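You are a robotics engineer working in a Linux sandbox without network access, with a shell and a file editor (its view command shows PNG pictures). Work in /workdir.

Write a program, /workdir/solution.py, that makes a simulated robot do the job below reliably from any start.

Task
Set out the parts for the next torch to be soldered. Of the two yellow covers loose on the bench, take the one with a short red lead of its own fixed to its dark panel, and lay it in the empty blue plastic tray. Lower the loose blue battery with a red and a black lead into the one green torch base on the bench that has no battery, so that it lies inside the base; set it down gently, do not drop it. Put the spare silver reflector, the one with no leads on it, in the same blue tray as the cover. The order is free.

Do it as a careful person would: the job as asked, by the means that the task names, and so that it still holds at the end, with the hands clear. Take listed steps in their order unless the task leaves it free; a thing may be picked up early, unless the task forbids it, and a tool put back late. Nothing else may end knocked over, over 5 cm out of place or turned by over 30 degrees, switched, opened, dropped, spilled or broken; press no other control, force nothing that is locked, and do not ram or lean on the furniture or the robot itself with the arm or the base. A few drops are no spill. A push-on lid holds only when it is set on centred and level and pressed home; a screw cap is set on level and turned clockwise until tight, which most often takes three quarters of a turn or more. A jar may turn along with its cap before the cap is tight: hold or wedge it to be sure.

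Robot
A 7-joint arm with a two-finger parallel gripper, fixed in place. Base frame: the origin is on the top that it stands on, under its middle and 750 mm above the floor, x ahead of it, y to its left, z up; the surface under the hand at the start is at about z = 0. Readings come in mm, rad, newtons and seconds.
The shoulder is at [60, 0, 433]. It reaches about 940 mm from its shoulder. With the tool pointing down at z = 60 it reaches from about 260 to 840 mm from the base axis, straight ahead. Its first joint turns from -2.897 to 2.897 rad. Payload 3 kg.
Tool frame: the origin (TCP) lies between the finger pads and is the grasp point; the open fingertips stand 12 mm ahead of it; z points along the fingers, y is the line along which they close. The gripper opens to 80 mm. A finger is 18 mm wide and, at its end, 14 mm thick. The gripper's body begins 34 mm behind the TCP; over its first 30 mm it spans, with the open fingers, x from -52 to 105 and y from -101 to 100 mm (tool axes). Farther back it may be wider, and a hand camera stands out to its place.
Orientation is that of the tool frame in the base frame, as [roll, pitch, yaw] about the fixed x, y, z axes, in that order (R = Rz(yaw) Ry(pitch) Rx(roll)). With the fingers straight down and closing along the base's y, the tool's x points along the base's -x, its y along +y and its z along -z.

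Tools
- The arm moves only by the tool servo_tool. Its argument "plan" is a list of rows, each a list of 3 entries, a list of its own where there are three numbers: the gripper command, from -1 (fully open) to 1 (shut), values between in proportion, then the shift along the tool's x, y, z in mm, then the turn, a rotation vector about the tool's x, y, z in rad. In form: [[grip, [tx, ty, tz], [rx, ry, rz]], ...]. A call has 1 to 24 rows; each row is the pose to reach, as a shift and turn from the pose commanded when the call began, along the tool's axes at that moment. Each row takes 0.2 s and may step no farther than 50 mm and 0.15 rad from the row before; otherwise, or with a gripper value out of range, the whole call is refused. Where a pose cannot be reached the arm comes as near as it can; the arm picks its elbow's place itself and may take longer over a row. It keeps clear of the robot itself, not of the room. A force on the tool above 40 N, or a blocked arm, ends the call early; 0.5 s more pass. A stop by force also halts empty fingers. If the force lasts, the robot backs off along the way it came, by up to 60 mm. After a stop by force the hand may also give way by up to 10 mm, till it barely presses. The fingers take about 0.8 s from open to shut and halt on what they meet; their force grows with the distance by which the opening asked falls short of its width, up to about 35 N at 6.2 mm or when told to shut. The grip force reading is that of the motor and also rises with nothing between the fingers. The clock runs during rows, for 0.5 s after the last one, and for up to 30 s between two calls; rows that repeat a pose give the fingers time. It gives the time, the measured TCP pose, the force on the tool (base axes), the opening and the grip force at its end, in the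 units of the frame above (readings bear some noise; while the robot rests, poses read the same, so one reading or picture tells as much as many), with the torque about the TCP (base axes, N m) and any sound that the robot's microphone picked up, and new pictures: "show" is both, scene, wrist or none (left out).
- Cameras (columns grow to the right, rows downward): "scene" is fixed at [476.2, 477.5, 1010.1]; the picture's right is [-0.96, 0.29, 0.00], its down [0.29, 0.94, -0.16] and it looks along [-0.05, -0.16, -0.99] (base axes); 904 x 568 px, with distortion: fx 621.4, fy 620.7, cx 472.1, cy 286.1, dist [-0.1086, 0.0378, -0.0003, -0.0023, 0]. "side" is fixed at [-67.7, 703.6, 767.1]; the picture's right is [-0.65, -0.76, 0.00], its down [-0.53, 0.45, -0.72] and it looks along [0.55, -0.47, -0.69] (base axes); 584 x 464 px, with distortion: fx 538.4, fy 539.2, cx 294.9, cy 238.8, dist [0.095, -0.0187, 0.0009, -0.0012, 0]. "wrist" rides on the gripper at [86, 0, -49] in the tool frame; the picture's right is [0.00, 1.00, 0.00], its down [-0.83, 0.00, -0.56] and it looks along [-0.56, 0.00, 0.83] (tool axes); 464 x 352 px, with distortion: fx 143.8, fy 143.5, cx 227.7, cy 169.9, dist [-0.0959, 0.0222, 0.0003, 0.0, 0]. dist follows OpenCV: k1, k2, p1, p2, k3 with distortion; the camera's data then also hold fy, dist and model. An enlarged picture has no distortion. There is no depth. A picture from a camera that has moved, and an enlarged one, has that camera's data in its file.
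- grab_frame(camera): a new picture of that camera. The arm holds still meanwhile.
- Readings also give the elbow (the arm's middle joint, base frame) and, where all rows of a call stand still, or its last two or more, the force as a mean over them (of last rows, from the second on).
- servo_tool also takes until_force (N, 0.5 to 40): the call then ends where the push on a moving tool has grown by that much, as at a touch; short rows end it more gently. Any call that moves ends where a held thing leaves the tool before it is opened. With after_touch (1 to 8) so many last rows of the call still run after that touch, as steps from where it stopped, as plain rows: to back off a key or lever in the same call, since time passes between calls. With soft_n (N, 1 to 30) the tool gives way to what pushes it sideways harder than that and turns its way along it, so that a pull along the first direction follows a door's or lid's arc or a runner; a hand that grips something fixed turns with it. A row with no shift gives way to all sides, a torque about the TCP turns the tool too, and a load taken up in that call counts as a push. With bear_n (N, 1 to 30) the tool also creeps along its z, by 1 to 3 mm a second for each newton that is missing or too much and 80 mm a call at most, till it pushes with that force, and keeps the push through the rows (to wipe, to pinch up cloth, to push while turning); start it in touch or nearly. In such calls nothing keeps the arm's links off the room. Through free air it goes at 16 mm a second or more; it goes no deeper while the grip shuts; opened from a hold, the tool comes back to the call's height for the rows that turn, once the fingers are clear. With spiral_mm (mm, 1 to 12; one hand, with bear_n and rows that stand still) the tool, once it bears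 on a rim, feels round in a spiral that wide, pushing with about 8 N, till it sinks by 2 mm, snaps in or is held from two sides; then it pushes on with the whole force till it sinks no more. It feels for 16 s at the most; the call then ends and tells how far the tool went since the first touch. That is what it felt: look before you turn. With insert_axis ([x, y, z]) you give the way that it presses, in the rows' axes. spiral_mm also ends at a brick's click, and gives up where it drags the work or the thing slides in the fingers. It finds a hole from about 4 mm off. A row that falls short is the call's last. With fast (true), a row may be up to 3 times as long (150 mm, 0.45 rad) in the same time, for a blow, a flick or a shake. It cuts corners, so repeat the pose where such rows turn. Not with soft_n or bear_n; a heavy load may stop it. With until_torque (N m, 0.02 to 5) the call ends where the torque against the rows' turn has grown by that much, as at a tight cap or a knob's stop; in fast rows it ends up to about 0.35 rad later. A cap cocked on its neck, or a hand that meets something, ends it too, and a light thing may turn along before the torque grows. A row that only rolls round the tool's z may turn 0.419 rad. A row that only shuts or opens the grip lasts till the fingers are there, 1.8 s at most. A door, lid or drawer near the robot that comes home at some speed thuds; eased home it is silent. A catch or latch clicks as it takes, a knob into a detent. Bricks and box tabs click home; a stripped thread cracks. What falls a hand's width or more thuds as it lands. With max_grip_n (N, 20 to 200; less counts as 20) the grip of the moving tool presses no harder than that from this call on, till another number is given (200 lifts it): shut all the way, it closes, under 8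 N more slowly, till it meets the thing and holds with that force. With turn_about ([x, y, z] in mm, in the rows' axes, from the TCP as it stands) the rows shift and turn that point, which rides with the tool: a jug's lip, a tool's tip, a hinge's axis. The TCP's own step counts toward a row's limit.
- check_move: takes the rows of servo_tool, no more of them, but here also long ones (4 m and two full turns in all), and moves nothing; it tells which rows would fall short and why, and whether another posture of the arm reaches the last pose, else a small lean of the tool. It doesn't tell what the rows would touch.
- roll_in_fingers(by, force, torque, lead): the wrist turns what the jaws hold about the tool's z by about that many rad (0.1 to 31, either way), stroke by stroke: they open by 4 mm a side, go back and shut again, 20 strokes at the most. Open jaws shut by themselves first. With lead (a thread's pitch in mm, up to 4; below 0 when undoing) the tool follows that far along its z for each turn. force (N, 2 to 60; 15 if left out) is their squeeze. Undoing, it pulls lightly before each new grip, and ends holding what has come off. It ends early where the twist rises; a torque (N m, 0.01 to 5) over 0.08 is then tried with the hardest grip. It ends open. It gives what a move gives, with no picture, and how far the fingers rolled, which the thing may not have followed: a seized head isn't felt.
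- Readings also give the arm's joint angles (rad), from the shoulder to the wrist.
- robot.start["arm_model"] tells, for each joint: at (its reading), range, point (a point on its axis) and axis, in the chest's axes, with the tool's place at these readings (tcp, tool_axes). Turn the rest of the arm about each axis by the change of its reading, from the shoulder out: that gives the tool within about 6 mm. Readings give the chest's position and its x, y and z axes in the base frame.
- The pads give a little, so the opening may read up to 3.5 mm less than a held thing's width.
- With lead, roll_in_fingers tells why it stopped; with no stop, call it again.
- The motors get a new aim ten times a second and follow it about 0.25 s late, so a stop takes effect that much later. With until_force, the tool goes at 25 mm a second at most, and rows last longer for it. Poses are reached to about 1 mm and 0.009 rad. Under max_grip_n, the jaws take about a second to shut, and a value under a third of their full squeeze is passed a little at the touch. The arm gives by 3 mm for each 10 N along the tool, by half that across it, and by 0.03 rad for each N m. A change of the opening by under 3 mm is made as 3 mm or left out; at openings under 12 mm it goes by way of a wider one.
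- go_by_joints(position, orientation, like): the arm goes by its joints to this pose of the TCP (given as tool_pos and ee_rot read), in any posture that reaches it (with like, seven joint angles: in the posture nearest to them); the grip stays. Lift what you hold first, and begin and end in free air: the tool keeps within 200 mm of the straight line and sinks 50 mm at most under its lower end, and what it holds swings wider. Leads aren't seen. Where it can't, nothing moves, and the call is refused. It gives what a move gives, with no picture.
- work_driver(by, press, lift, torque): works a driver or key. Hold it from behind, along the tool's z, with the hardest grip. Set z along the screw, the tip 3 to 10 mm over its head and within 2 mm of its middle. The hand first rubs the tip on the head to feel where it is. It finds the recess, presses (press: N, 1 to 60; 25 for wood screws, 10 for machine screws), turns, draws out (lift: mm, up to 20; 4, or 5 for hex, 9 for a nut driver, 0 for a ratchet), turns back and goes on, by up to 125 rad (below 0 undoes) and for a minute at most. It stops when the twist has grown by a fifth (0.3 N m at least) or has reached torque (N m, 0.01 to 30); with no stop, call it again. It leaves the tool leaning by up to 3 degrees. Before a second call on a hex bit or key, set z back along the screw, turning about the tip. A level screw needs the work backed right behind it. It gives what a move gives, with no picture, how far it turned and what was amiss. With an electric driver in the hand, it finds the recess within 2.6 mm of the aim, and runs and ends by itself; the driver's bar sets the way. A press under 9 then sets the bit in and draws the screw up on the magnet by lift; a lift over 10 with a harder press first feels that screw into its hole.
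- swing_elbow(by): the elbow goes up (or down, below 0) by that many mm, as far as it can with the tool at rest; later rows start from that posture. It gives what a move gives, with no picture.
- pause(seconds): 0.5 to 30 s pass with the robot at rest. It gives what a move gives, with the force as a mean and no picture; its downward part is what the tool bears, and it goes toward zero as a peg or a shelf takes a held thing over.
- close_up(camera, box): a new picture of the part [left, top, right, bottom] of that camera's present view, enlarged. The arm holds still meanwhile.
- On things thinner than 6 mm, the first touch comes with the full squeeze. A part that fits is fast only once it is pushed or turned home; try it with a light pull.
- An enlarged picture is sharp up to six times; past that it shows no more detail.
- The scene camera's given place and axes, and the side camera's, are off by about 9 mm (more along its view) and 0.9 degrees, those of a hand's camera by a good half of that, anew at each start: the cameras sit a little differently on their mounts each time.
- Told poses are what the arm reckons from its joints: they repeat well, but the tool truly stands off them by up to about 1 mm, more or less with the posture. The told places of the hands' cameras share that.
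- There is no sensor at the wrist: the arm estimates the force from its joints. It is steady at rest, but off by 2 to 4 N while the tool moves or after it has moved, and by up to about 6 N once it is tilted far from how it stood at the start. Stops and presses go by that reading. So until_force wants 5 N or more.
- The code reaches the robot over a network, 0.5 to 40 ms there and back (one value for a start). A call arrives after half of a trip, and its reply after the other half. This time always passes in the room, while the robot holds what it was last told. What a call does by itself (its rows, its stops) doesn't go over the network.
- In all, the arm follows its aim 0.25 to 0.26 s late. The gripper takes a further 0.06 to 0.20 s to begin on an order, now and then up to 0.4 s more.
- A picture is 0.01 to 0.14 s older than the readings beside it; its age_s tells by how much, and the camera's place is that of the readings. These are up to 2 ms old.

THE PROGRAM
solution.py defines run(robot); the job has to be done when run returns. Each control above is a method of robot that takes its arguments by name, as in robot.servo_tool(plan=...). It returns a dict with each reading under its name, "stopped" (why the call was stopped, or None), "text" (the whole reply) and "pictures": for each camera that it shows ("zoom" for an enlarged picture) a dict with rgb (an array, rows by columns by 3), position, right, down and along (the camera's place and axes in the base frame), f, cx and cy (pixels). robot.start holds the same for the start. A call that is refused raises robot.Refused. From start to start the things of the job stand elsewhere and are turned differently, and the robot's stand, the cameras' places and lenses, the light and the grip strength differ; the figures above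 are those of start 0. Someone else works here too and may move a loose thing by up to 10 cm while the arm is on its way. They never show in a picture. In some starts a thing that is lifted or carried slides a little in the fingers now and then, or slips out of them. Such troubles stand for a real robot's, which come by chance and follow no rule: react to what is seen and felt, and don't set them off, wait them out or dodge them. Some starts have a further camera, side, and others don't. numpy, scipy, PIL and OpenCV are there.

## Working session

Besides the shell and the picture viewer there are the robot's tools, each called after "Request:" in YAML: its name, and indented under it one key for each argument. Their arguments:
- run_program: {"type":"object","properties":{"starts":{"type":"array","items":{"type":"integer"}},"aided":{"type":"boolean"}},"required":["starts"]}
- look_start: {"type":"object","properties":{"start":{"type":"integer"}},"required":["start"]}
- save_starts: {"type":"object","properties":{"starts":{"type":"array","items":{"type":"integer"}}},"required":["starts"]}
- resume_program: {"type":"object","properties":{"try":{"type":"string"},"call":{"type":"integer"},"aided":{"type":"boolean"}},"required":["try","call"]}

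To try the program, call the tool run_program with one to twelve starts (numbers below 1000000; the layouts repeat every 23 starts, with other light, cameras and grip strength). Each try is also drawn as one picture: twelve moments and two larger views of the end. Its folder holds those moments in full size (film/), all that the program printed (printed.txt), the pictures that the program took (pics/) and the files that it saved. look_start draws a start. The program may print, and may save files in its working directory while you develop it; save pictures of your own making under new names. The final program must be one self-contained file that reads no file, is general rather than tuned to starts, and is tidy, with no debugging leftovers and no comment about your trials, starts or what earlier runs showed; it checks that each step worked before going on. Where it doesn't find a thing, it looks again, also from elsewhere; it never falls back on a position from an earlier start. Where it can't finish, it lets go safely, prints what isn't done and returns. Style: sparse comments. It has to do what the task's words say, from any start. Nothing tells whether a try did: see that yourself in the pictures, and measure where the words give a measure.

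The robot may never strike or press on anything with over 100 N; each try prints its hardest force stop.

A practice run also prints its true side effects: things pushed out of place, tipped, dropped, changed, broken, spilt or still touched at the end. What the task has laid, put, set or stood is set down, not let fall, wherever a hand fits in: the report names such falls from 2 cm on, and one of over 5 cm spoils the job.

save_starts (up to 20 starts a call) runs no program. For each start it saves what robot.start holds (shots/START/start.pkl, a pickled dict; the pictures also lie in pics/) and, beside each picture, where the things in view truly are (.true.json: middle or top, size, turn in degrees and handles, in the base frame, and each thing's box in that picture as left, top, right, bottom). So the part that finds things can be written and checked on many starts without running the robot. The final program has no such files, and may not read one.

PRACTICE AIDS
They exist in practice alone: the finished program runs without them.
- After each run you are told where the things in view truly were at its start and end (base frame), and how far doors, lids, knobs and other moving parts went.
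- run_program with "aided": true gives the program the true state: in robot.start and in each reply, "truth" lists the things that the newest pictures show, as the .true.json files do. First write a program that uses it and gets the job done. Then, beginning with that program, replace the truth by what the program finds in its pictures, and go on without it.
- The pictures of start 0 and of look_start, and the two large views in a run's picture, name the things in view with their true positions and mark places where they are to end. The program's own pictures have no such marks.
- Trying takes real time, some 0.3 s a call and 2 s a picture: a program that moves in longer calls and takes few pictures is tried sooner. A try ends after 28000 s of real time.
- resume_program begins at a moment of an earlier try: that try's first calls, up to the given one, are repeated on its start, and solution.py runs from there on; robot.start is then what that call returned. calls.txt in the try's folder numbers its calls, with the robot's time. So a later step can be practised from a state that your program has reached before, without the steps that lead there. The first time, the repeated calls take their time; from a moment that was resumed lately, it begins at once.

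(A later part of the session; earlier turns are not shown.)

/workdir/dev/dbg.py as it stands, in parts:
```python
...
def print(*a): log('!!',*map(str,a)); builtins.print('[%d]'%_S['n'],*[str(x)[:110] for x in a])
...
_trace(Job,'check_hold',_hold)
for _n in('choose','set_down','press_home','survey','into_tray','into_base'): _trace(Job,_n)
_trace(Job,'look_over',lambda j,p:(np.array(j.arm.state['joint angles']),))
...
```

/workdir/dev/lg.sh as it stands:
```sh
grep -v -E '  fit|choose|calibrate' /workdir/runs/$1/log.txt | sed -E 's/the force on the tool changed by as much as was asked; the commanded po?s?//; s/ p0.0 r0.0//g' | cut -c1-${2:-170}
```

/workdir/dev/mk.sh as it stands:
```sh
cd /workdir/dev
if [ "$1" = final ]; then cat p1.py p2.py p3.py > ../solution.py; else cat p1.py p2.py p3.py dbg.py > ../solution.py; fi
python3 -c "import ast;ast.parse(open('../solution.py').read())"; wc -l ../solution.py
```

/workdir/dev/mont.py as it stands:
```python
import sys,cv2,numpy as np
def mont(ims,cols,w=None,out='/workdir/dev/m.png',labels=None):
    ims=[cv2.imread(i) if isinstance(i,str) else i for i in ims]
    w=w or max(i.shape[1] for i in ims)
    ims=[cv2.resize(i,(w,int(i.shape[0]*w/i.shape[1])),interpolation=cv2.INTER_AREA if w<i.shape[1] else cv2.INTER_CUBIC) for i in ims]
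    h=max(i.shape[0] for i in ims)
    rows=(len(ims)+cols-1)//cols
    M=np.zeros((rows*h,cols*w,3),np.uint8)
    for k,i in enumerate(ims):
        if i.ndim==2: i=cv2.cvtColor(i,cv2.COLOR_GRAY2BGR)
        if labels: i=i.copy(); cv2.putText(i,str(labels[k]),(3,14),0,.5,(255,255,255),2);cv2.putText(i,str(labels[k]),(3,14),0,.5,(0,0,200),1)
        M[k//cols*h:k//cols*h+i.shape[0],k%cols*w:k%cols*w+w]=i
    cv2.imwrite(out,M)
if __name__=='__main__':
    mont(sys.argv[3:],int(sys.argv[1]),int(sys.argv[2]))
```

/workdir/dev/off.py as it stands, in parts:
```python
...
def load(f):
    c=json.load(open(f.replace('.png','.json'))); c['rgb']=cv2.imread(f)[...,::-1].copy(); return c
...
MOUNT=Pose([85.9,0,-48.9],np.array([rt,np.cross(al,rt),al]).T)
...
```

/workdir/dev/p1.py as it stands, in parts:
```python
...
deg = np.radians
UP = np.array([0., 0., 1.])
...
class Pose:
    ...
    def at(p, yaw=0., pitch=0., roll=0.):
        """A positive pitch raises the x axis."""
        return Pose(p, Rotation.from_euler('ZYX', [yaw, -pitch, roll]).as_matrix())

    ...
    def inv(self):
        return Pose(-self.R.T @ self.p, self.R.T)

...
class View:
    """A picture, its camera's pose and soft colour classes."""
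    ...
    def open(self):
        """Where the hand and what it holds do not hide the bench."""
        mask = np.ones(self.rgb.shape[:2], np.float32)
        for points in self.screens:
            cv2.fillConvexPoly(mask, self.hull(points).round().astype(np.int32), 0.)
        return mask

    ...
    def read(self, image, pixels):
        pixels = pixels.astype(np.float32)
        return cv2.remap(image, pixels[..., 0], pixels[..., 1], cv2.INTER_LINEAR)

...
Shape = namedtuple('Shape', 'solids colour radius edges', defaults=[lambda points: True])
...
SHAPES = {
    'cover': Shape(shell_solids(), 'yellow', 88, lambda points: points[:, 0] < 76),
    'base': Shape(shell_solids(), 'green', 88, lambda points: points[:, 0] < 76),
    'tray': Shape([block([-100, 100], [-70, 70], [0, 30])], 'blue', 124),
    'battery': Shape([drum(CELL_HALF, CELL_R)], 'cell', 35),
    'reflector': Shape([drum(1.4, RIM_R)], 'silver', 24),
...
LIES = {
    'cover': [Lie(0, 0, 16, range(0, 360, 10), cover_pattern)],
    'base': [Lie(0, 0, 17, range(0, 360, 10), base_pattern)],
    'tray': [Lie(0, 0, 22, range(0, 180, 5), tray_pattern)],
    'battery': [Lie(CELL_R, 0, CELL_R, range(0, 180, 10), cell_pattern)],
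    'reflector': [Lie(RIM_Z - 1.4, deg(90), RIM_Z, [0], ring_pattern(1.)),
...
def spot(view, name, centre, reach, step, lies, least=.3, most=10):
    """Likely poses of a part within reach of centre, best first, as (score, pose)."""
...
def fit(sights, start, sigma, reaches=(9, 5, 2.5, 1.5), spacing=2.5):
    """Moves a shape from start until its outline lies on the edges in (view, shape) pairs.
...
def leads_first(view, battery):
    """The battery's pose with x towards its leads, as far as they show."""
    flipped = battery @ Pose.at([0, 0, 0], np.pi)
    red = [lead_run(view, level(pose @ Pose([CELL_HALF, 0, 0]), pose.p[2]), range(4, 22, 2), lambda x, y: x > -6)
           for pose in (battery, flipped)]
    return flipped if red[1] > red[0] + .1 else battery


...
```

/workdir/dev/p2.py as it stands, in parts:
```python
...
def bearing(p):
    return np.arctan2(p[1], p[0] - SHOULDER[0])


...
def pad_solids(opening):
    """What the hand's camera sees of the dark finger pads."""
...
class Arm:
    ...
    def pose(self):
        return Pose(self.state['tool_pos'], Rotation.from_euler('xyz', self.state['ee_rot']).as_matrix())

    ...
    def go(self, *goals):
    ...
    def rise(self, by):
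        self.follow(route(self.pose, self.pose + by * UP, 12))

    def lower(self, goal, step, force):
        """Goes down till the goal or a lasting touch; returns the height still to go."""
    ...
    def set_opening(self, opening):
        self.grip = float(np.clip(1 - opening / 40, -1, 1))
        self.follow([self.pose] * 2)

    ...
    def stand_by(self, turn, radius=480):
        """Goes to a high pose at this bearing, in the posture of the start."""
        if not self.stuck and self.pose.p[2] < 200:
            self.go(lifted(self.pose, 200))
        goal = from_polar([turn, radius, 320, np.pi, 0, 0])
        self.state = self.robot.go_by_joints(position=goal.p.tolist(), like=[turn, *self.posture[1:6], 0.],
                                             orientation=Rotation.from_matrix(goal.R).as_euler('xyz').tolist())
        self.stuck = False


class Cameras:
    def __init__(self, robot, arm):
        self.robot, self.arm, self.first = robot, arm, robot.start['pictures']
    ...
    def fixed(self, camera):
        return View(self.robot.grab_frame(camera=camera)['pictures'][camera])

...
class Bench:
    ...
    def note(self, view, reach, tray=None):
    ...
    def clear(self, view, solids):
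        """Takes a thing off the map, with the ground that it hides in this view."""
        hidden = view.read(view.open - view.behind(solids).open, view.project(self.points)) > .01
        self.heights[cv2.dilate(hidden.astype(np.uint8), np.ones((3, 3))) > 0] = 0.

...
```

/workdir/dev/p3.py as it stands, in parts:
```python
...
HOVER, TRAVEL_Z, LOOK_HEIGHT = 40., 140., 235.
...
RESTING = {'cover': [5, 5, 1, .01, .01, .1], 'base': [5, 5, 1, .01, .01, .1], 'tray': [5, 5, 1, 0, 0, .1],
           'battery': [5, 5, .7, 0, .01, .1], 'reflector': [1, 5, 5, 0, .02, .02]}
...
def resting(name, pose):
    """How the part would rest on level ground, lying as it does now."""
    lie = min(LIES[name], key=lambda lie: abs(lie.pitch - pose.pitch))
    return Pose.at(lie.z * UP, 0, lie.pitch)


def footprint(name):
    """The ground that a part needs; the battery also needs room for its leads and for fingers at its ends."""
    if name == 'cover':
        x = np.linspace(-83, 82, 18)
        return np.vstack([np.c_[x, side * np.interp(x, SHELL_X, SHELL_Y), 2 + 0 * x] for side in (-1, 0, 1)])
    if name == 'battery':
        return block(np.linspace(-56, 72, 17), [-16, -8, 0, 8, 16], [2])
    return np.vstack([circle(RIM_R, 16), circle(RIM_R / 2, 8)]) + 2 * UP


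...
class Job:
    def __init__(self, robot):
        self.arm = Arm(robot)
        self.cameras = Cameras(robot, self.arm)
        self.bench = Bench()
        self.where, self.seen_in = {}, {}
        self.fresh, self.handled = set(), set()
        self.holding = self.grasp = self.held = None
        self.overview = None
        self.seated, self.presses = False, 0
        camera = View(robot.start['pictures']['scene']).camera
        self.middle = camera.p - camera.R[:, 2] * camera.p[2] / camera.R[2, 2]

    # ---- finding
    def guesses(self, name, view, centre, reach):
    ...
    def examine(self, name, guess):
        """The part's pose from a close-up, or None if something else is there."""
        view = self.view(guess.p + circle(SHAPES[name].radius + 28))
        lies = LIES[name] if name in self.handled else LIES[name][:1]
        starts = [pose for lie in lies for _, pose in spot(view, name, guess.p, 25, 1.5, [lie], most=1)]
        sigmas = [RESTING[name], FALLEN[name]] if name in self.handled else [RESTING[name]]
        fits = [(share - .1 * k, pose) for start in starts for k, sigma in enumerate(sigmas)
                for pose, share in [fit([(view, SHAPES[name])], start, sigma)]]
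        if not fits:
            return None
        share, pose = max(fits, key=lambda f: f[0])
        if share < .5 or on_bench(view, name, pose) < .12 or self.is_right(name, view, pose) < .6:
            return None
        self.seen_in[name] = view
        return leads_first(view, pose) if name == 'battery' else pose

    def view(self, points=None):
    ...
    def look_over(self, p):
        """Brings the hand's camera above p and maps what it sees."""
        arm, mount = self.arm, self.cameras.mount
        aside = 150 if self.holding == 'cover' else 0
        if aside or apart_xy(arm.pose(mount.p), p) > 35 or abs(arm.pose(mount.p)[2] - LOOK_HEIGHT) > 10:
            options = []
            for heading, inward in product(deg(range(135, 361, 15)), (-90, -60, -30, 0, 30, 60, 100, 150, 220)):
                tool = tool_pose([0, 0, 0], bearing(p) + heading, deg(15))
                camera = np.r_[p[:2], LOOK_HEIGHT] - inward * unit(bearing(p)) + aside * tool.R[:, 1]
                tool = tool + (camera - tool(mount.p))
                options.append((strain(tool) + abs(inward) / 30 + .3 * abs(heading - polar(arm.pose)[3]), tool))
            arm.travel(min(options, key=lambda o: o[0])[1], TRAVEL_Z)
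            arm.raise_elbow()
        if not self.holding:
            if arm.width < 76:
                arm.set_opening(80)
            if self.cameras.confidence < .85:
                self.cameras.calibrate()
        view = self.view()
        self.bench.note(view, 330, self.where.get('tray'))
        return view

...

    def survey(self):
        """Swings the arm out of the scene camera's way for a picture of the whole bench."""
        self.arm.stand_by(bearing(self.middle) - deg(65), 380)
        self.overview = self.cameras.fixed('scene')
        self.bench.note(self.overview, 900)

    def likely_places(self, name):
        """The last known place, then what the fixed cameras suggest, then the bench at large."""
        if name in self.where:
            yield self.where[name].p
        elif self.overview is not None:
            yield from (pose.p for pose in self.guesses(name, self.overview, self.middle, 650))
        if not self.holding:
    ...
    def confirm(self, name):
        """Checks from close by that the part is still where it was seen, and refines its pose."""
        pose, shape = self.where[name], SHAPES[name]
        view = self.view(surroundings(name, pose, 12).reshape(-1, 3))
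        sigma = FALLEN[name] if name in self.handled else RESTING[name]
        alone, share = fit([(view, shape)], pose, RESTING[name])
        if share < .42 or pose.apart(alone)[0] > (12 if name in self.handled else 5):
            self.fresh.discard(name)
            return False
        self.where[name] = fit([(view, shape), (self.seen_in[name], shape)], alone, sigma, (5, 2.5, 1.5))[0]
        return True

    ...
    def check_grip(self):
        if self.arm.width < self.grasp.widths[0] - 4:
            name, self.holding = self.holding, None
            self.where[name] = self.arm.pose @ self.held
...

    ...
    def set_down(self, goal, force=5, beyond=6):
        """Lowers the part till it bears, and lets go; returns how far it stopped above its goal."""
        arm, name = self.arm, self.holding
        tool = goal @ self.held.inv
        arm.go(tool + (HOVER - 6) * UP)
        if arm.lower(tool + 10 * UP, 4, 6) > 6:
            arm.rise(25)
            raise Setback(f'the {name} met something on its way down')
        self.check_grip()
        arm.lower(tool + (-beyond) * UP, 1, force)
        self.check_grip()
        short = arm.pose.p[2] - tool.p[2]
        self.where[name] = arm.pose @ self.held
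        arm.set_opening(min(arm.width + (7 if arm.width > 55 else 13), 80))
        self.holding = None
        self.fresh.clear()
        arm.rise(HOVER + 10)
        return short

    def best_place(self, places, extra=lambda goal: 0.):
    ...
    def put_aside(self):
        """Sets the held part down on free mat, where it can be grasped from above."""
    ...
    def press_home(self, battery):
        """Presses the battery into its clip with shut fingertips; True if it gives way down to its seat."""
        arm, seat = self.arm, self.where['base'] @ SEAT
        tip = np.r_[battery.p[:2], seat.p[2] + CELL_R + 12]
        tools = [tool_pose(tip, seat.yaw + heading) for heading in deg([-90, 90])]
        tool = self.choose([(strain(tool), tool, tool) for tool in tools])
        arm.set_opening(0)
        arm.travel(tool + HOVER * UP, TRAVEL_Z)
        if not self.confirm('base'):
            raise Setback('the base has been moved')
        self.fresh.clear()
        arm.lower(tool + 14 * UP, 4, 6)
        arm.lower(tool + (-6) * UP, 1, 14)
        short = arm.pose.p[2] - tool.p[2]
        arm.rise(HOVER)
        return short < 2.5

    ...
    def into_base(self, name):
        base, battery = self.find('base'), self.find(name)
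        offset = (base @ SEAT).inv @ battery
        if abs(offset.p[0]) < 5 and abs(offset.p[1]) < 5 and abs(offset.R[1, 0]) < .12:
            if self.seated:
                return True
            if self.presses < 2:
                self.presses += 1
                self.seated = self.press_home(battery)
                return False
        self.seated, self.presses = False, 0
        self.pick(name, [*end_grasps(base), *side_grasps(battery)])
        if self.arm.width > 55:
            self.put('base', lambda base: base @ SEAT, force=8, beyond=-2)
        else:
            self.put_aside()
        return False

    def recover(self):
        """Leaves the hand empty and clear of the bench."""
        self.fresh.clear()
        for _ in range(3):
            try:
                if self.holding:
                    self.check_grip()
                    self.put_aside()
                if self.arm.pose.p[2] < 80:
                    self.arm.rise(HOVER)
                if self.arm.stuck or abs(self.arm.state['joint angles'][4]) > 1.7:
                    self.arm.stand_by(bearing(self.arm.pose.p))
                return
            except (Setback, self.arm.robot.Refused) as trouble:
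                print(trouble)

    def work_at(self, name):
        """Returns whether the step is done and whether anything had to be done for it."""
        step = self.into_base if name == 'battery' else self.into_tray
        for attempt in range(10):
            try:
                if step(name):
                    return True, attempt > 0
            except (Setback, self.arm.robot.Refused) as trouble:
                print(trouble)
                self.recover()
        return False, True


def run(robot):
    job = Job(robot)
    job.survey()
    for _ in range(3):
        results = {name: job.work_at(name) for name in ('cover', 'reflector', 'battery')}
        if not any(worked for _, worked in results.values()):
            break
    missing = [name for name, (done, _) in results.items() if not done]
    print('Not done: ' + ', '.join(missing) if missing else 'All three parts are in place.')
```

```bash
cd /workdir/dev; cat > u6.py <<'EOF'
from off import *
import pickle,glob
NM={'cover':'cover with a red lead','base':'empty torch base','tray':'finished goods tray','battery':'wired battery','reflector':'spare reflector'}
PIN={'cover':[5,5,0,0,0,.1],'base':[5,5,0,0,0,.1],'tray':[5,5,0,0,0,.1],'battery':[5,5,0,0,0,.1],'reflector':[0,5,5,0,0,0]}
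E={}
for f in ['../runs/010_start9']+sorted(glob.glob('../runs/011_start*')):
    D=pickle.load(open(f+'/d.pkl','rb'))
    view=View(D['pad80']['pic'],Pose())
    pads=Shape([MOUNT.inv(s) for s in pad_solids(80)],'dark',0,lambda p:np.abs(MOUNT(p)[:,1])>42.5)
    C=fit([(view,pads)],Pose(),[5,5,5,.005,.005,.005],(14,9,5,2.5,1.5),1.)[0].inv
    for n in NM:
        d=D[n+'_zoom']; t=d['T'][NM[n]]; v=View(d['pic']); v.camera=v.camera@C
        r=spot(v,n,np.array(t['centre']),25,1.5,LIES[n][:1]); T=Pose.at(np.array(t['centre'])*[1,1,0],deg(t['yaw']))
        for k,sg in enumerate((RESTING,PIN)):
            p,s=fit([(v,SHAPES[n])],r[0][1],sg[n]); E.setdefault((n,k),[]).append(np.r_[T.inv(p.p),s])
for k,e in E.items(): e=np.array(e); print(k,'mean',e.mean(0),'sd',e.std(0),'min share',e[:,3].min().round(2))
EOF
python3 u6.py
```

```text
('cover', 0) mean [-0.66  0.61  0.48  1.  ] sd [1.01 0.56 0.63 0.  ] min share 0.99
('cover', 1) mean [-0.9   0.68  0.    0.97] sd [0.87 0.56 0.   0.04] min share 0.89
('base', 0) mean [-0.75 -0.39 -0.46  0.97] sd [0.42 0.38 1.25 0.03] min share 0.92
('base', 1) mean [-0.6  -0.37  0.    0.97] sd [0.65 0.4  0.   0.02] min share 0.93
('tray', 0) mean [-0.05 -0.11 -0.12  1.  ] sd [0.48 0.86 0.46 0.01] min share 0.99
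('tray', 1) mean [-0.01 -0.18  0.    0.99] sd [0.46 0.84 0.   0.01] min share 0.99
('battery', 0) mean [-0.15 -0.22  8.98  1.  ] sd [0.84 0.4  0.26 0.  ] min share 1.0
('battery', 1) mean [-0.14 -0.22  9.    1.  ] sd [0.83 0.39 0.   0.  ] min share 1.0
('reflector', 0) mean [-0.19 -0.1  27.73  1.  ] sd [0.63 0.43 0.52 0.  ] min share 1.0
('reflector', 1) mean [-0.19 -0.09 26.6   1.  ] sd [0.62 0.45 0.   0.  ] min share 1.0
```

```bash
cd /workdir/dev; python3 - <<'EOF'
def sub(s,a,b):
    assert s.count(a)==1,(s.count(a),a)
    return s.replace(a,b)
s=open('p2.py').read()
s=sub(s,"""        self.state = self.robot.go_by_joints(position=goal.p.tolist(), like=[turn, *self.posture[1:6], 0.],
                                             orientation=Rotation.from_matrix(goal.R).as_euler('xyz').tolist())
        self.stuck = False
""","""        try:
            self.state = self.robot.go_by_joints(position=goal.p.tolist(), like=[turn, *self.posture[1:6], 0.],
                                                 orientation=Rotation.from_matrix(goal.R).as_euler('xyz').tolist())
        except self.robot.Refused:
            self.go(goal)
        self.stuck = False
""")
open('p2.py','w').write(s)

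s=open('p3.py').read()
s=sub(s,'''def footprint(name):''','''def settled(name, pose):
    """A measured pose, set exactly on the bench if the part rests there."""
    rest = resting(name, pose)
    up = pose.R @ rest.R[2]
    if abs(pose.p[2] - rest.p[2]) > 3.5 or up[2] < np.cos(deg(6)):
        return pose
    return Pose(np.r_[pose.p[:2], rest.p[2]], Rotation.from_rotvec(np.cross(up, UP)).as_matrix() @ pose.R)


def footprint(name):''')
s=sub(s,"""        return leads_first(view, pose) if name == 'battery' else pose
""","""        return settled(name, leads_first(view, pose) if name == 'battery' else pose)
""")
s=sub(s,"""        self.where[name] = fit([(view, shape), (self.seen_in[name], shape)], alone, sigma, (5, 2.5, 1.5))[0]
""","""        both, _ = fit([(view, shape), (self.seen_in[name], shape)], alone, sigma, (5, 2.5, 1.5))
        self.where[name] = settled(name, both)
""")
s=sub(s,'''    def survey(self):
        """Swings the arm out of the scene camera's way for a picture of the whole bench."""
        self.arm.stand_by(bearing(self.middle) - deg(65), 380)
        self.overview = self.cameras.fixed('scene')
        self.bench.note(self.overview, 900)
''','''    def survey(self):
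        """Pictures of the whole bench, with the arm swung out of the way if its hand is empty."""
        if self.holding:
            yield self.cameras.fixed('scene')
        else:
            self.arm.stand_by(bearing(self.middle) - deg(65), 380)
            self.overview = self.cameras.fixed('scene')
            self.bench.note(self.overview, 900)
            yield self.overview
        if 'side' in self.cameras.first:
            yield self.cameras.fixed('side')
''')
s=sub(s,'''        if not self.holding:
            self.survey()
        for camera in ('scene', 'side'):
            if camera in self.cameras.first:
                yield from (pose.p for pose in self.guesses(name, self.cameras.fixed(camera), self.middle, 650))
''','''        for view in self.survey():
            yield from (pose.p for pose in self.guesses(name, view, self.middle, 650))
''')
s=sub(s,"""        arm.set_opening(min(arm.width + (7 if arm.width > 55 else 13), 80))
        self.holding = None
        self.fresh.clear()
        arm.rise(HOVER + 10)
        return short
""","""        self.release()

    def release(self):
        arm = self.arm
        self.where[self.holding] = arm.pose @ self.held
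        arm.set_opening(min(arm.width + (5 if arm.width > 55 else 13), 80))
        self.holding = None
        self.fresh.clear()
        arm.rise(HOVER + 10)
""")
s=sub(s,"""        short = arm.pose.p[2] - tool.p[2]
        self.where[name] = arm.pose @ self.held
        self.release()""","""        self.release()""")
s=sub(s,"Lowers the part till it bears, and lets go; returns how far it stopped above its goal.","Lowers the part till it bears, and lets go.")
s=sub(s,"arm.lower(tool + (-6) * UP, 1, 14)","arm.lower(tool + (-5) * UP, 1, 12)")
s=sub(s,"return short < 2.5","return short < 4")
s=sub(s,"force=8, beyond=-2","force=12, beyond=0")
i=s.index("    def recover(self):")
s=s[:i]+'''    def recover(self):
        """Leaves the hand empty and clear of the bench."""
        arm = self.arm
        self.fresh.clear()
        for attempt in range(4):
            try:
                if self.holding:
                    self.check_grip()
                    if attempt < 2:
                        self.put_aside()
                    else:
                        arm.lower(arm.pose + (10 - arm.pose.p[2]) * UP, 2, 5)
                        self.release()
                if arm.pose.p[2] < 80:
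                    arm.rise(HOVER)
                if arm.stuck or abs(arm.state['joint angles'][4]) > 1.7:
                    arm.stand_by(bearing(arm.pose.p))
                return
            except self.troubles as trouble:
                print(trouble)

    def work_at(self, name):
        """Returns whether the part is in place, and whether it already was."""
        step = self.into_base if name == 'battery' else self.into_tray
        first = True
        while self.steps_left[name] > 0:
            self.steps_left[name] -= 1
            try:
                if step(name):
                    return True, first
            except self.troubles as trouble:
                print(trouble)
                self.recover()
            first = False
        return False, True


def run(robot):
    job = Job(robot)
    while True:
        results = {name: job.work_at(name) for name in job.steps_left}
        if all(unchanged for _, unchanged in results.values()):
            break
    missing = [name for name, (done, _) in results.items() if not done]
    print('Not done: ' + ', '.join(missing) if missing else 'All three parts are in place.')
'''
s=sub(s,"""        self.seated, self.presses = False, 0
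        camera =""","""        self.seated, self.presses = False, 0
        self.steps_left = {'cover': 14, 'reflector': 14, 'battery': 22}
        self.troubles = (Setback, robot.Refused)
        camera =""")
open('p3.py','w').write(s)
s=open('dbg.py').read()
s=s.replace("'press_home','survey',","'press_home',")
open('dbg.py','w').write(s)
EOF
sh mk.sh
```

```text
1212 ../solution.py
```

Request:
run_program:
  starts: [54,56,57,58,59,60]
  aided: true

```text
start 54: the program ran to its end; ended at 168 s after 148 calls; force stops 0; side effects: none; picture: runs/018_start54/film.png
truly, at the start (base frame, mm): cover with a red lead middle [704.0, 487.0, 10.0], turned -5.0 degrees; finished goods tray middle [288.0, 286.0, 15.0], turned 162.0 degrees; wired battery middle [781.0, 430.0, 9.0], turned 19.0 degrees; empty torch base middle [559.0, 330.0, 11.0], turned 91.0 degrees; spare reflector middle [564.0, 189.0, 14.0], turned -138.0 degrees; black lead middle [682.0, 272.0, 19.0], turned to -0.0 degrees (shut 0.0, open 360.0)
truly, at the end (base frame, mm): cover with a red lead middle [271.0, 292.0, 12.0], turned -108.0 degrees; finished goods tray middle [287.0, 286.0, 15.0], turned 162.0 degrees; wired battery middle [564.0, 296.0, 14.0], turned 90.0 degrees; empty torch base middle [560.0, 329.0, 11.0], turned 90.0 degrees; spare reflector middle [336.0, 316.0, 17.0], turned -65.0 degrees; red lead middle [272.0, 299.0, 13.0], turned to -0.5 degrees (shut 0.0, open 360.0); red lead middle [264.0, 287.0, 15.0], turned to -1.0 degrees (shut 0.0, open 360.0); reflector middle [373.0, 480.0, 17.0], turned to -0.0 degrees (shut 0.0, open 360.0); reflector lead middle [420.0, 460.0, 25.0], turned to 0.0 degrees (shut 0.0, open 360.0); reflector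 lead middle [382.0, 511.0, 23.0], turned to 0.0 degrees (shut 0.0, open 360.0); reflector middle [337.0, 528.0, 17.0], turned to -0.1 degrees (shut 0.0, open 360.0); reflector lead middle [363.0, 525.0, 19.0], turned to 0.0 degrees (shut 0.0, open 360.0); reflector lead middle [442.0, 468.0, 26.0], turned to -0.0 degrees (shut 0.0, open 360.0); reflector lead middle [406.0, 510.0, 23.0], turned to 0.0 degrees (shut 0.0, open 360.0); reflector lead middle [428.0, 521.0, 22.0], turned to -0.0 degrees (shut 0.0, open 360.0); reflector lead middle [467.0, 478.0, 22.0], turned to -0.0 degrees (shut 0.0, open 360.0)
truly, parts that move: black lead turns from 0 (shut) to 360 (open) degrees: -0 at the start, -0 to 0.6 on the way, 0.6 at the end; reflector lead turns from 0 (shut) to 360 (open) degrees: 0 at the start, 0 to 0 on the way, 0 at the end; reflector turns from 0 (shut) to 360 (open) degrees: -0 at the start, -0 to -0 on the way, -0 at the end; reflector lead turns from 0 (shut) to 360 (open) degrees: 0 at the start, 0 to 0 on the way, 0 at the end; reflector lead turns from 0 (shut) to 360 (open) degrees: -0 at the start, -0 to -0 on the way, -0 at the end; reflector lead turns from 0 (shut) to 360 (open) degrees: 0 at the start, 0 to 0 on the way, 0 at the end; reflector lead turns from 0 (shut) to 360 (open) degrees: 0 at the start, 0 to 0 on the way, 0 at the end; reflector lead turns from 0 (shut) to 360 (open) degrees: 0 at the start, 0 to 0 on the way, 0 at the end
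[148] All three parts are in place.

start 56: the program ran to its end; ended at 181 s after 152 calls; force stops 0; side effects: none; picture: runs/018_start56/film.png
truly, at the start (base frame, mm): cover with a red lead middle [654.0, 487.0, 10.0], turned -5.0 degrees; finished goods tray middle [205.0, 344.0, 15.0], turned -99.0 degrees; wired battery middle [731.0, 430.0, 9.0], turned 19.0 degrees; empty torch base middle [551.0, 253.0, 11.0], turned 89.0 degrees; spare reflector middle [475.0, 256.0, 14.0], turned -39.0 degrees; black lead middle [601.0, 300.0, 9.0], turned to -0.0 degrees (shut 0.0, open 360.0); black lead middle [632.0, 272.0, 19.0], turned to -0.0 degrees (shut 0.0, open 360.0); black lead middle [671.0, 257.0, 27.0], turned to -0.0 degrees (shut 0.0, open 360.0); led strip middle [616.0, 336.0, 1.0], turned -50.0 degrees; led strip middle [667.0, 346.0, 1.0], turned 5.0 degrees; torch base with white tape middle [722.0, 235.0, 11.0], turned -17.0 degrees; reflector lead middle [392.0, 468.0, 26.0], turned to -0.0 degrees (shut 0.0, open 360.0); led strip middle [679.0, 370.0, 1.0], turned -47.0 degrees; reflector lead middle [417.0, 478.0, 22.0], turned to 0.0 degrees (shut 0.0, open 360.0); led strip middle [533.0, 470.0, 1.0], turned -65.0 degrees; reflector lead middle [370.0, 460.0, 25.0], turned to 0.0 degrees (shut 0.0, open 360.0)
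truly, at the end (base frame, mm): cover with a red lead middle [207.0, 361.0, 12.0], turned 171.0 degrees; finished goods tray middle [205.0, 344.0, 15.0], turned -99.0 degrees; wired battery middle [556.0, 217.0, 14.0], turned 87.0 degrees; empty torch base middle [554.0, 251.0, 11.0], turned 87.0 degrees; spare reflector middle [199.0, 308.0, 17.0], turned -3.0 degrees; red lead middle [189.0, 372.0, 16.0], turned to -1.5 degrees (shut 0.0, open 360.0); red lead middle [201.0, 367.0, 15.0], turned to -1.0 degrees (shut 0.0, open 360.0); red lead middle [214.0, 362.0, 13.0], turned to -0.5 degrees (shut 0.0, open 360.0); conveyor switch middle [6.0, 522.0, 69.0], turned to -24.0 degrees (shut -24.0, open 24.0); reflector middle [323.0, 480.0, 17.0], turned to -0.0 degrees (shut 0.0, open 360.0); reflector middle [287.0, 528.0, 17.0], turned to -0.1 degrees (shut 0.0, open 360.0); reflector lead middle [348.0, 476.0, 20.0], turned to 0.0 degrees (shut 0.0, open 360.0); reflector lead middle [313.0, 525.0, 19.0], turned to 0.0 degrees (shut 0.0, open 360.0); reflector lead middle [332.0, 511.0, 23.0], turned to 0.0 degrees (shut 0.0, open 360.0); reflector lead middle [370.0, 460.0, 25.0], turned to 0.0 degrees (shut 0.0, open 360.0); reflector lead middle [356.0, 510.0, 23.0], turned to 0.0 degrees (shut 0.0, open 360.0)
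truly, parts that move: black lead turns from 0 (shut) to 360 (open) degrees: -0 at the start, -0 to -0 on the way, -0 at the end; black lead turns from 0 (shut) to 360 (open) degrees: -0 at the start, -0 to -0 on the way, -0 at the end; black lead turns from 0 (shut) to 360 (open) degrees: -0 at the start, -0 to -0 on the way, -0 at the end; reflector lead turns from 0 (shut) to 360 (open) degrees: -0 at the start, -0 to -0 on the way, -0 at the end; reflector lead turns from 0 (shut) to 360 (open) degrees: 0 at the start, 0 to 0 on the way, -0 at the end; reflector lead turns from 0 (shut) to 360 (open) degrees: 0 at the start, 0 to 0 on the way, 0 at the end; reflector turns from 0 (shut) to 360 (open) degrees: -0 at the start, -0 to -0 on the way, -0 at the end; reflector turns from 0 (shut) to 360 (open) degrees: -0.1 at the start, -0.1 to -0.1 on the way, -0.1 at the end
[152] All three parts are in place.

start 57: the program ran to its end; ended at 173 s after 148 calls; force stops 0; side effects: none; picture: runs/018_start57/film.png
truly, at the start (base frame, mm): cover with a red lead middle [654.0, 537.0, 10.0], turned -5.0 degrees; finished goods tray middle [223.0, 271.0, 15.0], turned 72.0 degrees; wired battery middle [731.0, 480.0, 9.0], turned 19.0 degrees; empty torch base middle [537.0, 302.0, 11.0], turned -114.0 degrees; spare reflector middle [415.0, 259.0, 14.0], turned 159.0 degrees; reflector middle [323.0, 530.0, 17.0], turned to -0.0 degrees (shut 0.0, open 360.0); torch button middle [551.0, 280.0, 17.0], slid to -0.0 (shut 0.0, open 2.0); battery clip middle [558.0, 331.0, 14.0], slid to -0.0 (shut 0.0, open 2.0); reflector middle [287.0, 578.0, 17.0], turned to -0.1 degrees (shut 0.0, open 360.0); green torch base middle [457.0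, 541.0, 11.0], turned -156.0 degrees; green torch base middle [413.0, 590.0, 11.0], turned -160.0 degrees; led strip middle [533.0, 520.0, 1.0], turned -65.0 degrees; led strip middle [557.0, 519.0, 2.0], turned -134.0 degrees; led strip middle [616.0, 386.0, 1.0], turned -50.0 degrees; reflector middle [349.0, 657.0, 15.0], turned to -0.0 degrees (shut 0.0, open 360.0); led strip middle [544.0, 578.0, 2.0], turned -58.0 degrees
truly, at the end (base frame, mm): cover with a red lead middle [217.0, 261.0, 12.0], turned 161.0 degrees; finished goods tray middle [225.0, 276.0, 15.0], turned 73.0 degrees; wired battery middle [549.0, 337.0, 14.0], turned -113.0 degrees; empty torch base middle [539.0, 303.0, 11.0], turned -113.0 degrees; spare reflector middle [273.0, 298.0, 17.0], turned 142.0 degrees; red lead middle [224.0, 260.0, 13.0], turned to -0.5 degrees (shut 0.0, open 360.0); reflector middle [323.0, 530.0, 17.0], turned to -0.0 degrees (shut 0.0, open 360.0); torch button middle [553.0, 282.0, 17.0], slid to -0.0 (shut 0.0, open 2.0); battery clip middle [560.0, 333.0, 14.0], slid to 0.8 (shut 0.0, open 2.0); reflector middle [287.0, 578.0, 17.0], turned to -0.1 degrees (shut 0.0, open 360.0); green torch base middle [457.0, 541.0, 11.0], turned -156.0 degrees; led strip middle [533.0, 520.0, 1.0], turned -65.0 degrees; green torch base middle [413.0, 590.0, 11.0], turned -160.0 degrees; led strip middle [616.0, 386.0, 1.0], turned -50.0 degrees; led strip middle [557.0, 518.0, 2.0], turned -134.0 degrees; reflector middle [349.0, 657.0, 15.0], turned to -0.0 degrees (shut 0.0, open 360.0)
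truly, parts that move: reflector turns from 0 (shut) to 360 (open) degrees: -0 at the start, -0 to -0 on the way, -0 at the end; torch button slides from 0 (shut) to 2 (open) mm: -0 at the start, -0 to -0 on the way, -0 at the end; battery clip slides from 0 (shut) to 2 (open) mm: -0 at the start, -0 to 1.5 on the way, 0.8 at the end; reflector turns from 0 (shut) to 360 (open) degrees: -0.1 at the start, -0.1 to -0.1 on the way, -0.1 at the end; reflector turns from 0 (shut) to 360 (open) degrees: -0 at the start, -0 to -0 on the way, -0 at the end; conveyor switch turns from -24 (shut) to 24 (open) degrees: -24 at the start, -24 to -24 on the way, -24 at the end; reflector turns from 0 (shut) to 360 (open) degrees: 0 at the start, 0 to 0 on the way, 0 at the end; reflector lead turns from 0 (shut) to 360 (open) degrees: 0 at the start, 0 to 0 on the way, 0 at the end
[148] All three parts are in place.

start 58: the program ran to its end; ended at 174 s after 151 calls; force stops 0; side effects: none; picture: runs/018_start58/film.png
truly, at the start (base frame, mm): cover with a red lead middle [654.0, 587.0, 10.0], turned -5.0 degrees; finished goods tray middle [171.0, 391.0, 15.0], turned -105.0 degrees; wired battery middle [731.0, 530.0, 9.0], turned 19.0 degrees; empty torch base middle [535.0, 311.0, 11.0], turned -85.0 degrees; spare reflector middle [460.0, 453.0, 14.0], turned -87.0 degrees; conveyor switch middle [6.0, 622.0, 69.0], turned to -24.0 degrees (shut -24.0, open 24.0); grey soldering station plug middle [-120.0, 533.0, 14.0], turned 0.0 degrees; reflector middle [323.0, 580.0, 17.0], turned to -0.0 degrees (shut 0.0, open 360.0); reflector middle [287.0, 628.0, 17.0], turned to -0.1 degrees (shut 0.0, open 360.0); grey station feeder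 switch middle [-256.0, 510.0, 150.0], turned to 24.0 degrees (shut -24.0, open 24.0); grey station switch middle [-274.0, 437.0, 119.0], turned to -24.0 degrees (shut -24.0, open 24.0); grey station temperature dial middle [-240.0, 414.0, 48.0], turned to 162.0 degrees (shut 0.0, open 270.0); grey soldering station cord middle [-170.0, 543.0, 8.0]; grey soldering station middle [-240.0, 512.0, 81.0], turned 90.0 degrees
truly, at the end (base frame, mm): cover with a red lead middle [166.0, 371.0, 12.0], turned -15.0 degrees; finished goods tray middle [170.0, 387.0, 15.0], turned -104.0 degrees; wired battery middle [525.0, 347.0, 14.0], turned -87.0 degrees; empty torch base middle [530.0, 312.0, 11.0], turned -87.0 degrees; spare reflector middle [195.0, 412.0, 17.0], turned -115.0 degrees; red lead middle [182.0, 359.0, 16.0], turned to -1.5 degrees (shut 0.0, open 360.0); red lead middle [171.0, 364.0, 15.0], turned to -1.0 degrees (shut 0.0, open 360.0); red lead middle [159.0, 371.0, 13.0], turned to -0.5 degrees (shut 0.0, open 360.0); reflector middle [323.0, 580.0, 17.0], turned to -0.0 degrees (shut 0.0, open 360.0); reflector middle [287.0, 628.0, 17.0], turned to -0.1 degrees (shut 0.0, open 360.0); green torch base middle [413.0, 640.0, 11.0], turned -160.0 degrees; green torch base middle [457.0, 591.0, 11.0], turned -156.0 degrees; conveyor switch middle [6.0, 622.0, 69.0], turned to -24.0 degrees (shut -24.0, open 24.0); reflector middle [349.0, 707.0, 15.0], turned to -0.0 degrees (shut 0.0, open 360.0); reflector middle [255.0, 731.0, 15.0], turned to 0.0 degrees (shut 0.0, open 360.0); led strip middle [533.0, 570.0, 1.0], turned -65.0 degrees
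truly, parts that move: conveyor switch turns from -24 (shut) to 24 (open) degrees: -24 at the start, -24 to -24 on the way, -24 at the end; reflector turns from 0 (shut) to 360 (open) degrees: -0 at the start, -0 to -0 on the way, -0 at the end; reflector turns from 0 (shut) to 360 (open) degrees: -0.1 at the start, -0.1 to -0.1 on the way, -0.1 at the end; grey station feeder switch turns from -24 (shut) to 24 (open) degrees: 24 at the start, 24 to 24 on the way, 24 at the end; grey station switch turns from -24 (shut) to 24 (open) degrees: -24 at the start, -24 to -24 on the way, -24 at the end; grey station temperature dial turns from 0 (shut) to 270 (open) degrees: 162 at the start, 162 to 162 on the way, 162 at the end; reflector turns from 0 (shut) to 360 (open) degrees: 0 at the start, 0 to 0 on the way, 0 at the end; reflector turns from 0 (shut) to 360 (open) degrees: -0 at the start, -0 to -0 on the way, -0 at the end
[151] All three parts are in place.

start 59: the program ran to its end; ended at 177 s after 157 calls; force stops 0; side effects: none; picture: runs/018_start59/film.png
truly, at the start (base frame, mm): cover with a red lead middle [654.0, 537.0, 10.0], turned -5.0 degrees; finished goods tray middle [193.0, 309.0, 15.0], turned -125.0 degrees; wired battery middle [731.0, 480.0, 9.0], turned 19.0 degrees; empty torch base middle [480.0, 407.0, 11.0], turned 173.0 degrees; spare reflector middle [415.0, 321.0, 14.0], turned 109.0 degrees; reflector middle [323.0, 530.0, 17.0], turned to -0.0 degrees (shut 0.0, open 360.0); reflector middle [287.0, 578.0, 17.0], turned to -0.1 degrees (shut 0.0, open 360.0); conveyor switch middle [6.0, 572.0, 69.0], turned to -24.0 degrees (shut -24.0, open 24.0); reflector middle [255.0, 681.0, 15.0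], turned to 0.0 degrees (shut 0.0, open 360.0); reflector middle [349.0, 657.0, 15.0], turned to -0.0 degrees (shut 0.0, open 360.0); green torch base middle [413.0, 590.0, 11.0], turned -160.0 degrees; green torch base middle [457.0, 541.0, 11.0], turned -156.0 degrees; grey soldering station plug middle [-120.0, 483.0, 14.0], turned 0.0 degrees; led strip middle [533.0, 520.0, 1.0], turned -65.0 degrees; led strip middle [557.0, 519.0, 2.0], turned -134.0 degrees; led strip middle [544.0, 578.0, 2.0], turned -58.0 degrees
truly, at the end (base frame, mm): cover with a red lead middle [183.0, 298.0, 12.0], turned 146.0 degrees; finished goods tray middle [194.0, 310.0, 15.0], turned -125.0 degrees; wired battery middle [516.0, 405.0, 14.0], turned 174.0 degrees; empty torch base middle [481.0, 405.0, 11.0], turned 174.0 degrees; spare reflector middle [247.0, 316.0, 17.0], turned 89.0 degrees; red lead middle [171.0, 316.0, 16.0], turned to -1.7 degrees (shut 0.0, open 360.0); red lead middle [180.0, 306.0, 15.0], turned to -1.1 degrees (shut 0.0, open 360.0); red lead middle [189.0, 296.0, 13.0], turned to -0.5 degrees (shut 0.0, open 360.0); reflector middle [323.0, 530.0, 17.0], turned to -0.0 degrees (shut 0.0, open 360.0); reflector middle [287.0, 578.0, 17.0], turned to -0.1 degrees (shut 0.0, open 360.0); conveyor switch middle [6.0, 572.0, 69.0], turned to -24.0 degrees (shut -24.0, open 24.0); battery clip middle [515.0, 393.0, 14.0], slid to 0.8 (shut 0.0, open 2.0); green torch base middle [413.0, 590.0, 11.0], turned -160.0 degrees; green torch base middle [457.0, 541.0, 11.0], turned -156.0 degrees; reflector middle [349.0, 657.0, 15.0], turned to -0.0 degrees (shut 0.0, open 360.0); reflector middle [255.0, 681.0, 15.0], turned to 0.0 degrees (shut 0.0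, open 360.0)
truly, parts that move: reflector turns from 0 (shut) to 360 (open) degrees: -0 at the start, -0 to -0 on the way, -0 at the end; reflector turns from 0 (shut) to 360 (open) degrees: -0.1 at the start, -0.1 to -0.1 on the way, -0.1 at the end; conveyor switch turns from -24 (shut) to 24 (open) degrees: -24 at the start, -24 to -24 on the way, -24 at the end; reflector turns from 0 (shut) to 360 (open) degrees: 0 at the start, 0 to 0 on the way, 0 at the end; reflector turns from 0 (shut) to 360 (open) degrees: -0 at the start, -0 to -0 on the way, -0 at the end; reflector lug slides from 0 (shut) to 2 (open) mm: -0 at the start, -0 to -0 on the way, -0 at the end; reflector lead turns from 0 (shut) to 360 (open) degrees: 0 at the start, 0 to 0 on the way, 0 at the end; reflector lead turns from 0 (shut) to 360 (open) degrees: 0 at the start, 0 to 0 on the way, 0 at the end
[157] All three parts are in place.

start 60: the program ran to its end; ended at 172 s after 144 calls; force stops 0; side effects: none; picture: runs/018_start60/film.png
truly, at the start (base frame, mm): cover with a red lead middle [704.0, 487.0, 10.0], turned -5.0 degrees; finished goods tray middle [229.0, 295.0, 15.0], turned -95.0 degrees; wired battery middle [781.0, 430.0, 9.0], turned 19.0 degrees; empty torch base middle [582.0, 229.0, 11.0], turned 1.0 degrees; spare reflector middle [521.0, 357.0, 14.0], turned -172.0 degrees; conveyor switch middle [56.0, 522.0, 69.0], turned to -24.0 degrees (shut -24.0, open 24.0); grey soldering station plug middle [-70.0, 433.0, 14.0], turned 0.0 degrees; reflector middle [337.0, 528.0, 17.0], turned to -0.1 degrees (shut 0.0, open 360.0); reflector middle [373.0, 480.0, 17.0], turned to -0.0 degrees (shut 0.0, open 360.0); reflector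 middle [305.0, 631.0, 15.0], turned to 0.0 degrees (shut 0.0, open 360.0); grey station feeder switch middle [-206.0, 410.0, 150.0], turned to 24.0 degrees (shut -24.0, open 24.0); reflector lead middle [398.0, 476.0, 20.0], turned to 0.0 degrees (shut 0.0, open 360.0); reflector lead middle [327.0, 641.0, 17.0], turned to 0.0 degrees (shut 0.0, open 360.0); grey station solder reel middle [-210.0, 491.0, 127.0], turned 0.0 degrees; grey soldering station cord middle [-120.0, 443.0, 8.0]; reflector middle [127.0, 748.0, 8.0], turned to 0.4 degrees (shut 0.0, open 360.0)
truly, at the end (base frame, mm): cover with a red lead middle [229.0, 317.0, 12.0], turned 174.0 degrees; finished goods tray middle [230.0, 300.0, 15.0], turned -95.0 degrees; wired battery middle [546.0, 223.0, 15.0], turned 1.0 degrees; empty torch base middle [579.0, 227.0, 11.0], turned 1.0 degrees; spare reflector middle [248.0, 261.0, 17.0], turned -161.0 degrees; red lead middle [236.0, 318.0, 13.0], turned to -0.5 degrees (shut 0.0, open 360.0); reflector middle [373.0, 480.0, 17.0], turned to -0.0 degrees (shut 0.0, open 360.0); reflector lead middle [398.0, 476.0, 20.0], turned to 0.0 degrees (shut 0.0, open 360.0); reflector middle [337.0, 528.0, 17.0], turned to -0.1 degrees (shut 0.0, open 360.0); conveyor switch middle [56.0, 522.0, 69.0], turned to -24.0 degrees (shut -24.0, open 24.0); reflector lead middle [442.0, 468.0, 26.0], turned to -0.0 degrees (shut 0.0, open 360.0); torch button middle [502.0, 466.0, 17.0], slid to -0.0 (shut 0.0, open 2.0); reflector middle [305.0, 631.0, 15.0], turned to 0.0 degrees (shut 0.0, open 360.0); green torch base middle [463.0, 540.0, 11.0], turned -160.0 degrees; reflector middle [399.0, 607.0, 15.0], turned to -0.0 degrees (shut 0.0, open 360.0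); reflector lead middle [430.0, 590.0, 19.0], turned to 0.0 degrees (shut 0.0, open 360.0)
truly, parts that move: conveyor switch turns from -24 (shut) to 24 (open) degrees: -24 at the start, -24 to -24 on the way, -24 at the end; reflector turns from 0 (shut) to 360 (open) degrees: -0.1 at the start, -0.1 to -0.1 on the way, -0.1 at the end; reflector turns from 0 (shut) to 360 (open) degrees: -0 at the start, -0 to -0 on the way, -0 at the end; reflector turns from 0 (shut) to 360 (open) degrees: 0 at the start, 0 to 0 on the way, 0 at the end; grey station feeder switch turns from -24 (shut) to 24 (open) degrees: 24 at the start, 24 to 24 on the way, 24 at the end; reflector lead turns from 0 (shut) to 360 (open) degrees: 0 at the start, 0 to 0 on the way, 0 at the end; reflector lead turns from 0 (shut) to 360 (open) degrees: 0 at the start, 0 to 0 on the way, 0 at the end; reflector turns from 0 (shut) to 360 (open) degrees: 0.4 at the start, 0.4 to 0.4 on the way, 0.4 at the end
[144] All three parts are in place.
```

```bash
cd /workdir; for s in 57 58 60; do echo == $s; sh dev/lg.sh 018_start$s | awk '$1>=16 && $1<=70' | grep -E 'examine tray|stop|lower .* 1 5|hold|!!' | sed -E 's/examine tray.*true/tray/' | cut -c1-140; done; sh dev/lg.sh 018_start58 | awk '$1>=108 && $1<=142' | grep -E 'examine ba|stop|lower .* 1 12|confirm base' | sed -E 's/examine (\w+).*true/\1/' | cut -c1-140
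```

```text
== 57
 24  26.2  check_hold -> None slide [-0.6, -0.9, -0.3] [0.7, -0.5, 0.3] w 38.40 z 59.40
 28  33.2  check_hold -> None slide [-0.7, -0.0, -0.2] [-3.2, -0.5, 0.3] w 38.40 z 61.40
 32  39.9    stop stopped in row 14:  [265.6, 242.4, 21.1] [0.0, -0.4, 1.2] 38.40
 33  41.1    stop stopped in row 4:  [265.5, 242.5, 20.9] [-1.6, -0.6, 0.2] 38.40
 33  41.1   lower <265.6 242.3 16.0 y162.8 p0.5 r-168.8> 1 5 -> 4.94 [-1.6, -0.6, 0.2] 38.40 [1.0, 0.7, -0.1, 2.7, -0.2, 0.0, 1.4]
 39  47.7  tray [225.0, 276.0, 15.0] 73.00 0
 53  62.2  check_hold -> None slide [-1.5, -0.2, 1.3] [0.0, 0.2, -0.0] w 44.20 z 65.80
 56  64.4  check_hold -> None slide [-1.3, -0.1, 0.9] [-0.1, 0.5, 0.0] w 44.20 z 69.00
 60  70.8    stop stopped in row 13:  [273.8, 298.4, 27.7] [-0.7, -1.4, 0.9] 44.20
 61  72.0    stop stopped in row 3:  [273.4, 298.8, 27.6] [-1.9, -2.5, 0.5] 44.20
 61  72.0   lower <273.2 298.3 23.0 y-107.3 p-0.5 r-179.9> 1 5 -> 4.58 [-1.9, -2.5, 0.5] 44.20 [1.0, 0.7, -0.1, 2.6, -0.2, -0.2, -0.1]
 67  77.8  tray [225.0, 276.0, 15.0] 73.00 0
== 58
 21  25.6   stop stopped in row 10:  [602.4, 592.7, 19.4] [1.5, 0.8, 0.3] 54.00
 24  28.8  check_hold -> None slide [0.5, -0.6, -0.9] [-1.7, -0.9, -0.1] w 38.50 z 59.00
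 29  33.3  check_hold -> None slide [0.7, 0.1, -0.4] [-3.8, -1.2, -0.4] w 38.50 z 60.30
 33  39.6    stop stopped in row 13:  [116.3, 387.1, 22.0] [0.3, 1.1, 1.0] 38.50
 34  41.1    stop stopped in row 5:  [116.3, 387.2, 21.6] [1.8, 0.4, 1.1] 38.30
 34  41.1   lower <116.5 387.1 15.2 y-14.9 p9.1 r-168.2> 1 5 -> 6.39 [1.8, 0.4, 1.1] 38.30 [1.2, 0.7, 0.1, 2.3, -2.1, 0.2, 0.5]
 40  46.7  tray [170.0, 387.0, 15.0] -104.00 0
 54  60.8  check_hold -> None slide [0.5, -0.2, 0.2] [-1.0, -0.4, 0.0] w 44.50 z 64.70
 57  63.8  check_hold -> None slide [-0.1, -0.1, 0.1] [-1.3, -0.7, 0.0] w 44.50 z 68.90
 61  70.4    stop stopped in row 14:  [195.7, 413.0, 27.3] [-0.2, 1.6, 2.3] 44.50
 62  71.6    stop stopped in row 3:  [195.7, 413.1, 27.3] [1.0, 1.3, 1.8] 44.50
 62  71.6   lower <195.5 412.7 22.2 y-118.7 p0.7 r-178.7> 1 5 -> 5.06 [1.0, 1.3, 1.8] 44.50 [1.3, 0.7, -0.0, 2.4, 0.1, 0.0, 0.1]
 68  77.1  tray [170.0, 387.0, 15.0] -104.00 0
== 60
 19  22.6  check_hold -> None slide [-0.8, 0.1, -1.5] [0.2, -0.1, 0.8] w 38.40 z 59.40
 23  29.3  check_hold -> None slide [-2.0, 1.4, -0.3] [-2.7, -0.5, 1.0] w 38.40 z 60.80
 27  35.9    stop stopped in row 14:  [279.6, 308.4, 20.9] [1.2, 0.1, 2.7] 38.40
 28  37.1    stop stopped in row 3:  [279.6, 308.5, 20.9] [1.5, -0.4, 2.6] 38.40
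 28  37.1   lower <279.0 308.5 16.1 y175.5 p0.7 r-169.3> 1 5 -> 4.78 [1.5, -0.4, 2.6] 38.40 [1.1, 0.7, -0.1, 2.5, -0.2, 0.1, 1.3]
 34  43.4  tray [230.0, 300.0, 15.0] -95.00 0
 48  58.5  check_hold -> None slide [-0.5, 0.1, 0.3] [0.2, -0.2, 0.0] w 43.90 z 65.10
 51  61.5  check_hold -> None slide [-1.1, 0.2, 0.6] [0.1, -0.3, -0.0] w 43.90 z 67.70
 55  68.2    stop stopped in row 15:  [247.7, 261.8, 27.3] [0.7, 0.4, 2.1] 43.90
 56  69.5    stop stopped in row 3:  [247.7, 261.9, 27.3] [0.4, 0.5, 1.6] 43.90
 56  69.5   lower <247.3 262.8 22.7 y-80.0 p0.3 r179.9> 1 5 -> 4.62 [0.4, 0.5, 1.6] 43.90 [1.1, 0.7, -0.2, 2.7, -0.4, -0.3, -0.4]
 62  75.2  tray [230.0, 300.0, 15.0] -95.00 0
116 135.0  confirm base -> True | <534.7 312.2 0.0 y-85.0 p-0.0 r-0.0> true [535.0, 311.0, 11.0] -85.00 4
119 141.1    stop stopped in row 11:  [524.6, 346.7, 33.5] [0.0, 1.3, 3.7] 63.90
120 142.4   lower <524.3 347.1 31.1 y-175.9 p-0.1 r-174.9> 1 12 -> 2.14 [-0.3, 0.6, 7.1] 63.90 [1.0, 0.9, -0.4, 1.9, 0.5, 0.4, 0.3]
126 148.6  base [530.0, 312.0, 11.0] -87.00 4
128 148.6  battery [525.0, 347.0, 17.0] -87.00 12
132 152.7   confirm base -> True | <530.7 313.2 0.0 y-86.7 p-0.0 r-0.0> true [530.0, 312.0, 11.0] -87.00 4
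134 159.5    stop stopped in row 20:  [524.7, 348.5, 36.3] [-0.5, -0.6, 1.7] 0.00
135 161.6    stop stopped in row 8:  [524.8, 348.8, 36.4] [0.7, 0.7, 0.1] 0.00
135 161.6   lower <524.4 348.7 30.0 y-176.8 p0.0 r180.0> 1 12 -> 6.40 [0.7, 0.7, 0.1] 0.00 [1.0, 0.9, -0.3, 1.9, 0.6, 0.4, 0.2]
140 166.6  base [530.0, 312.0, 11.0] -87.00 4
```

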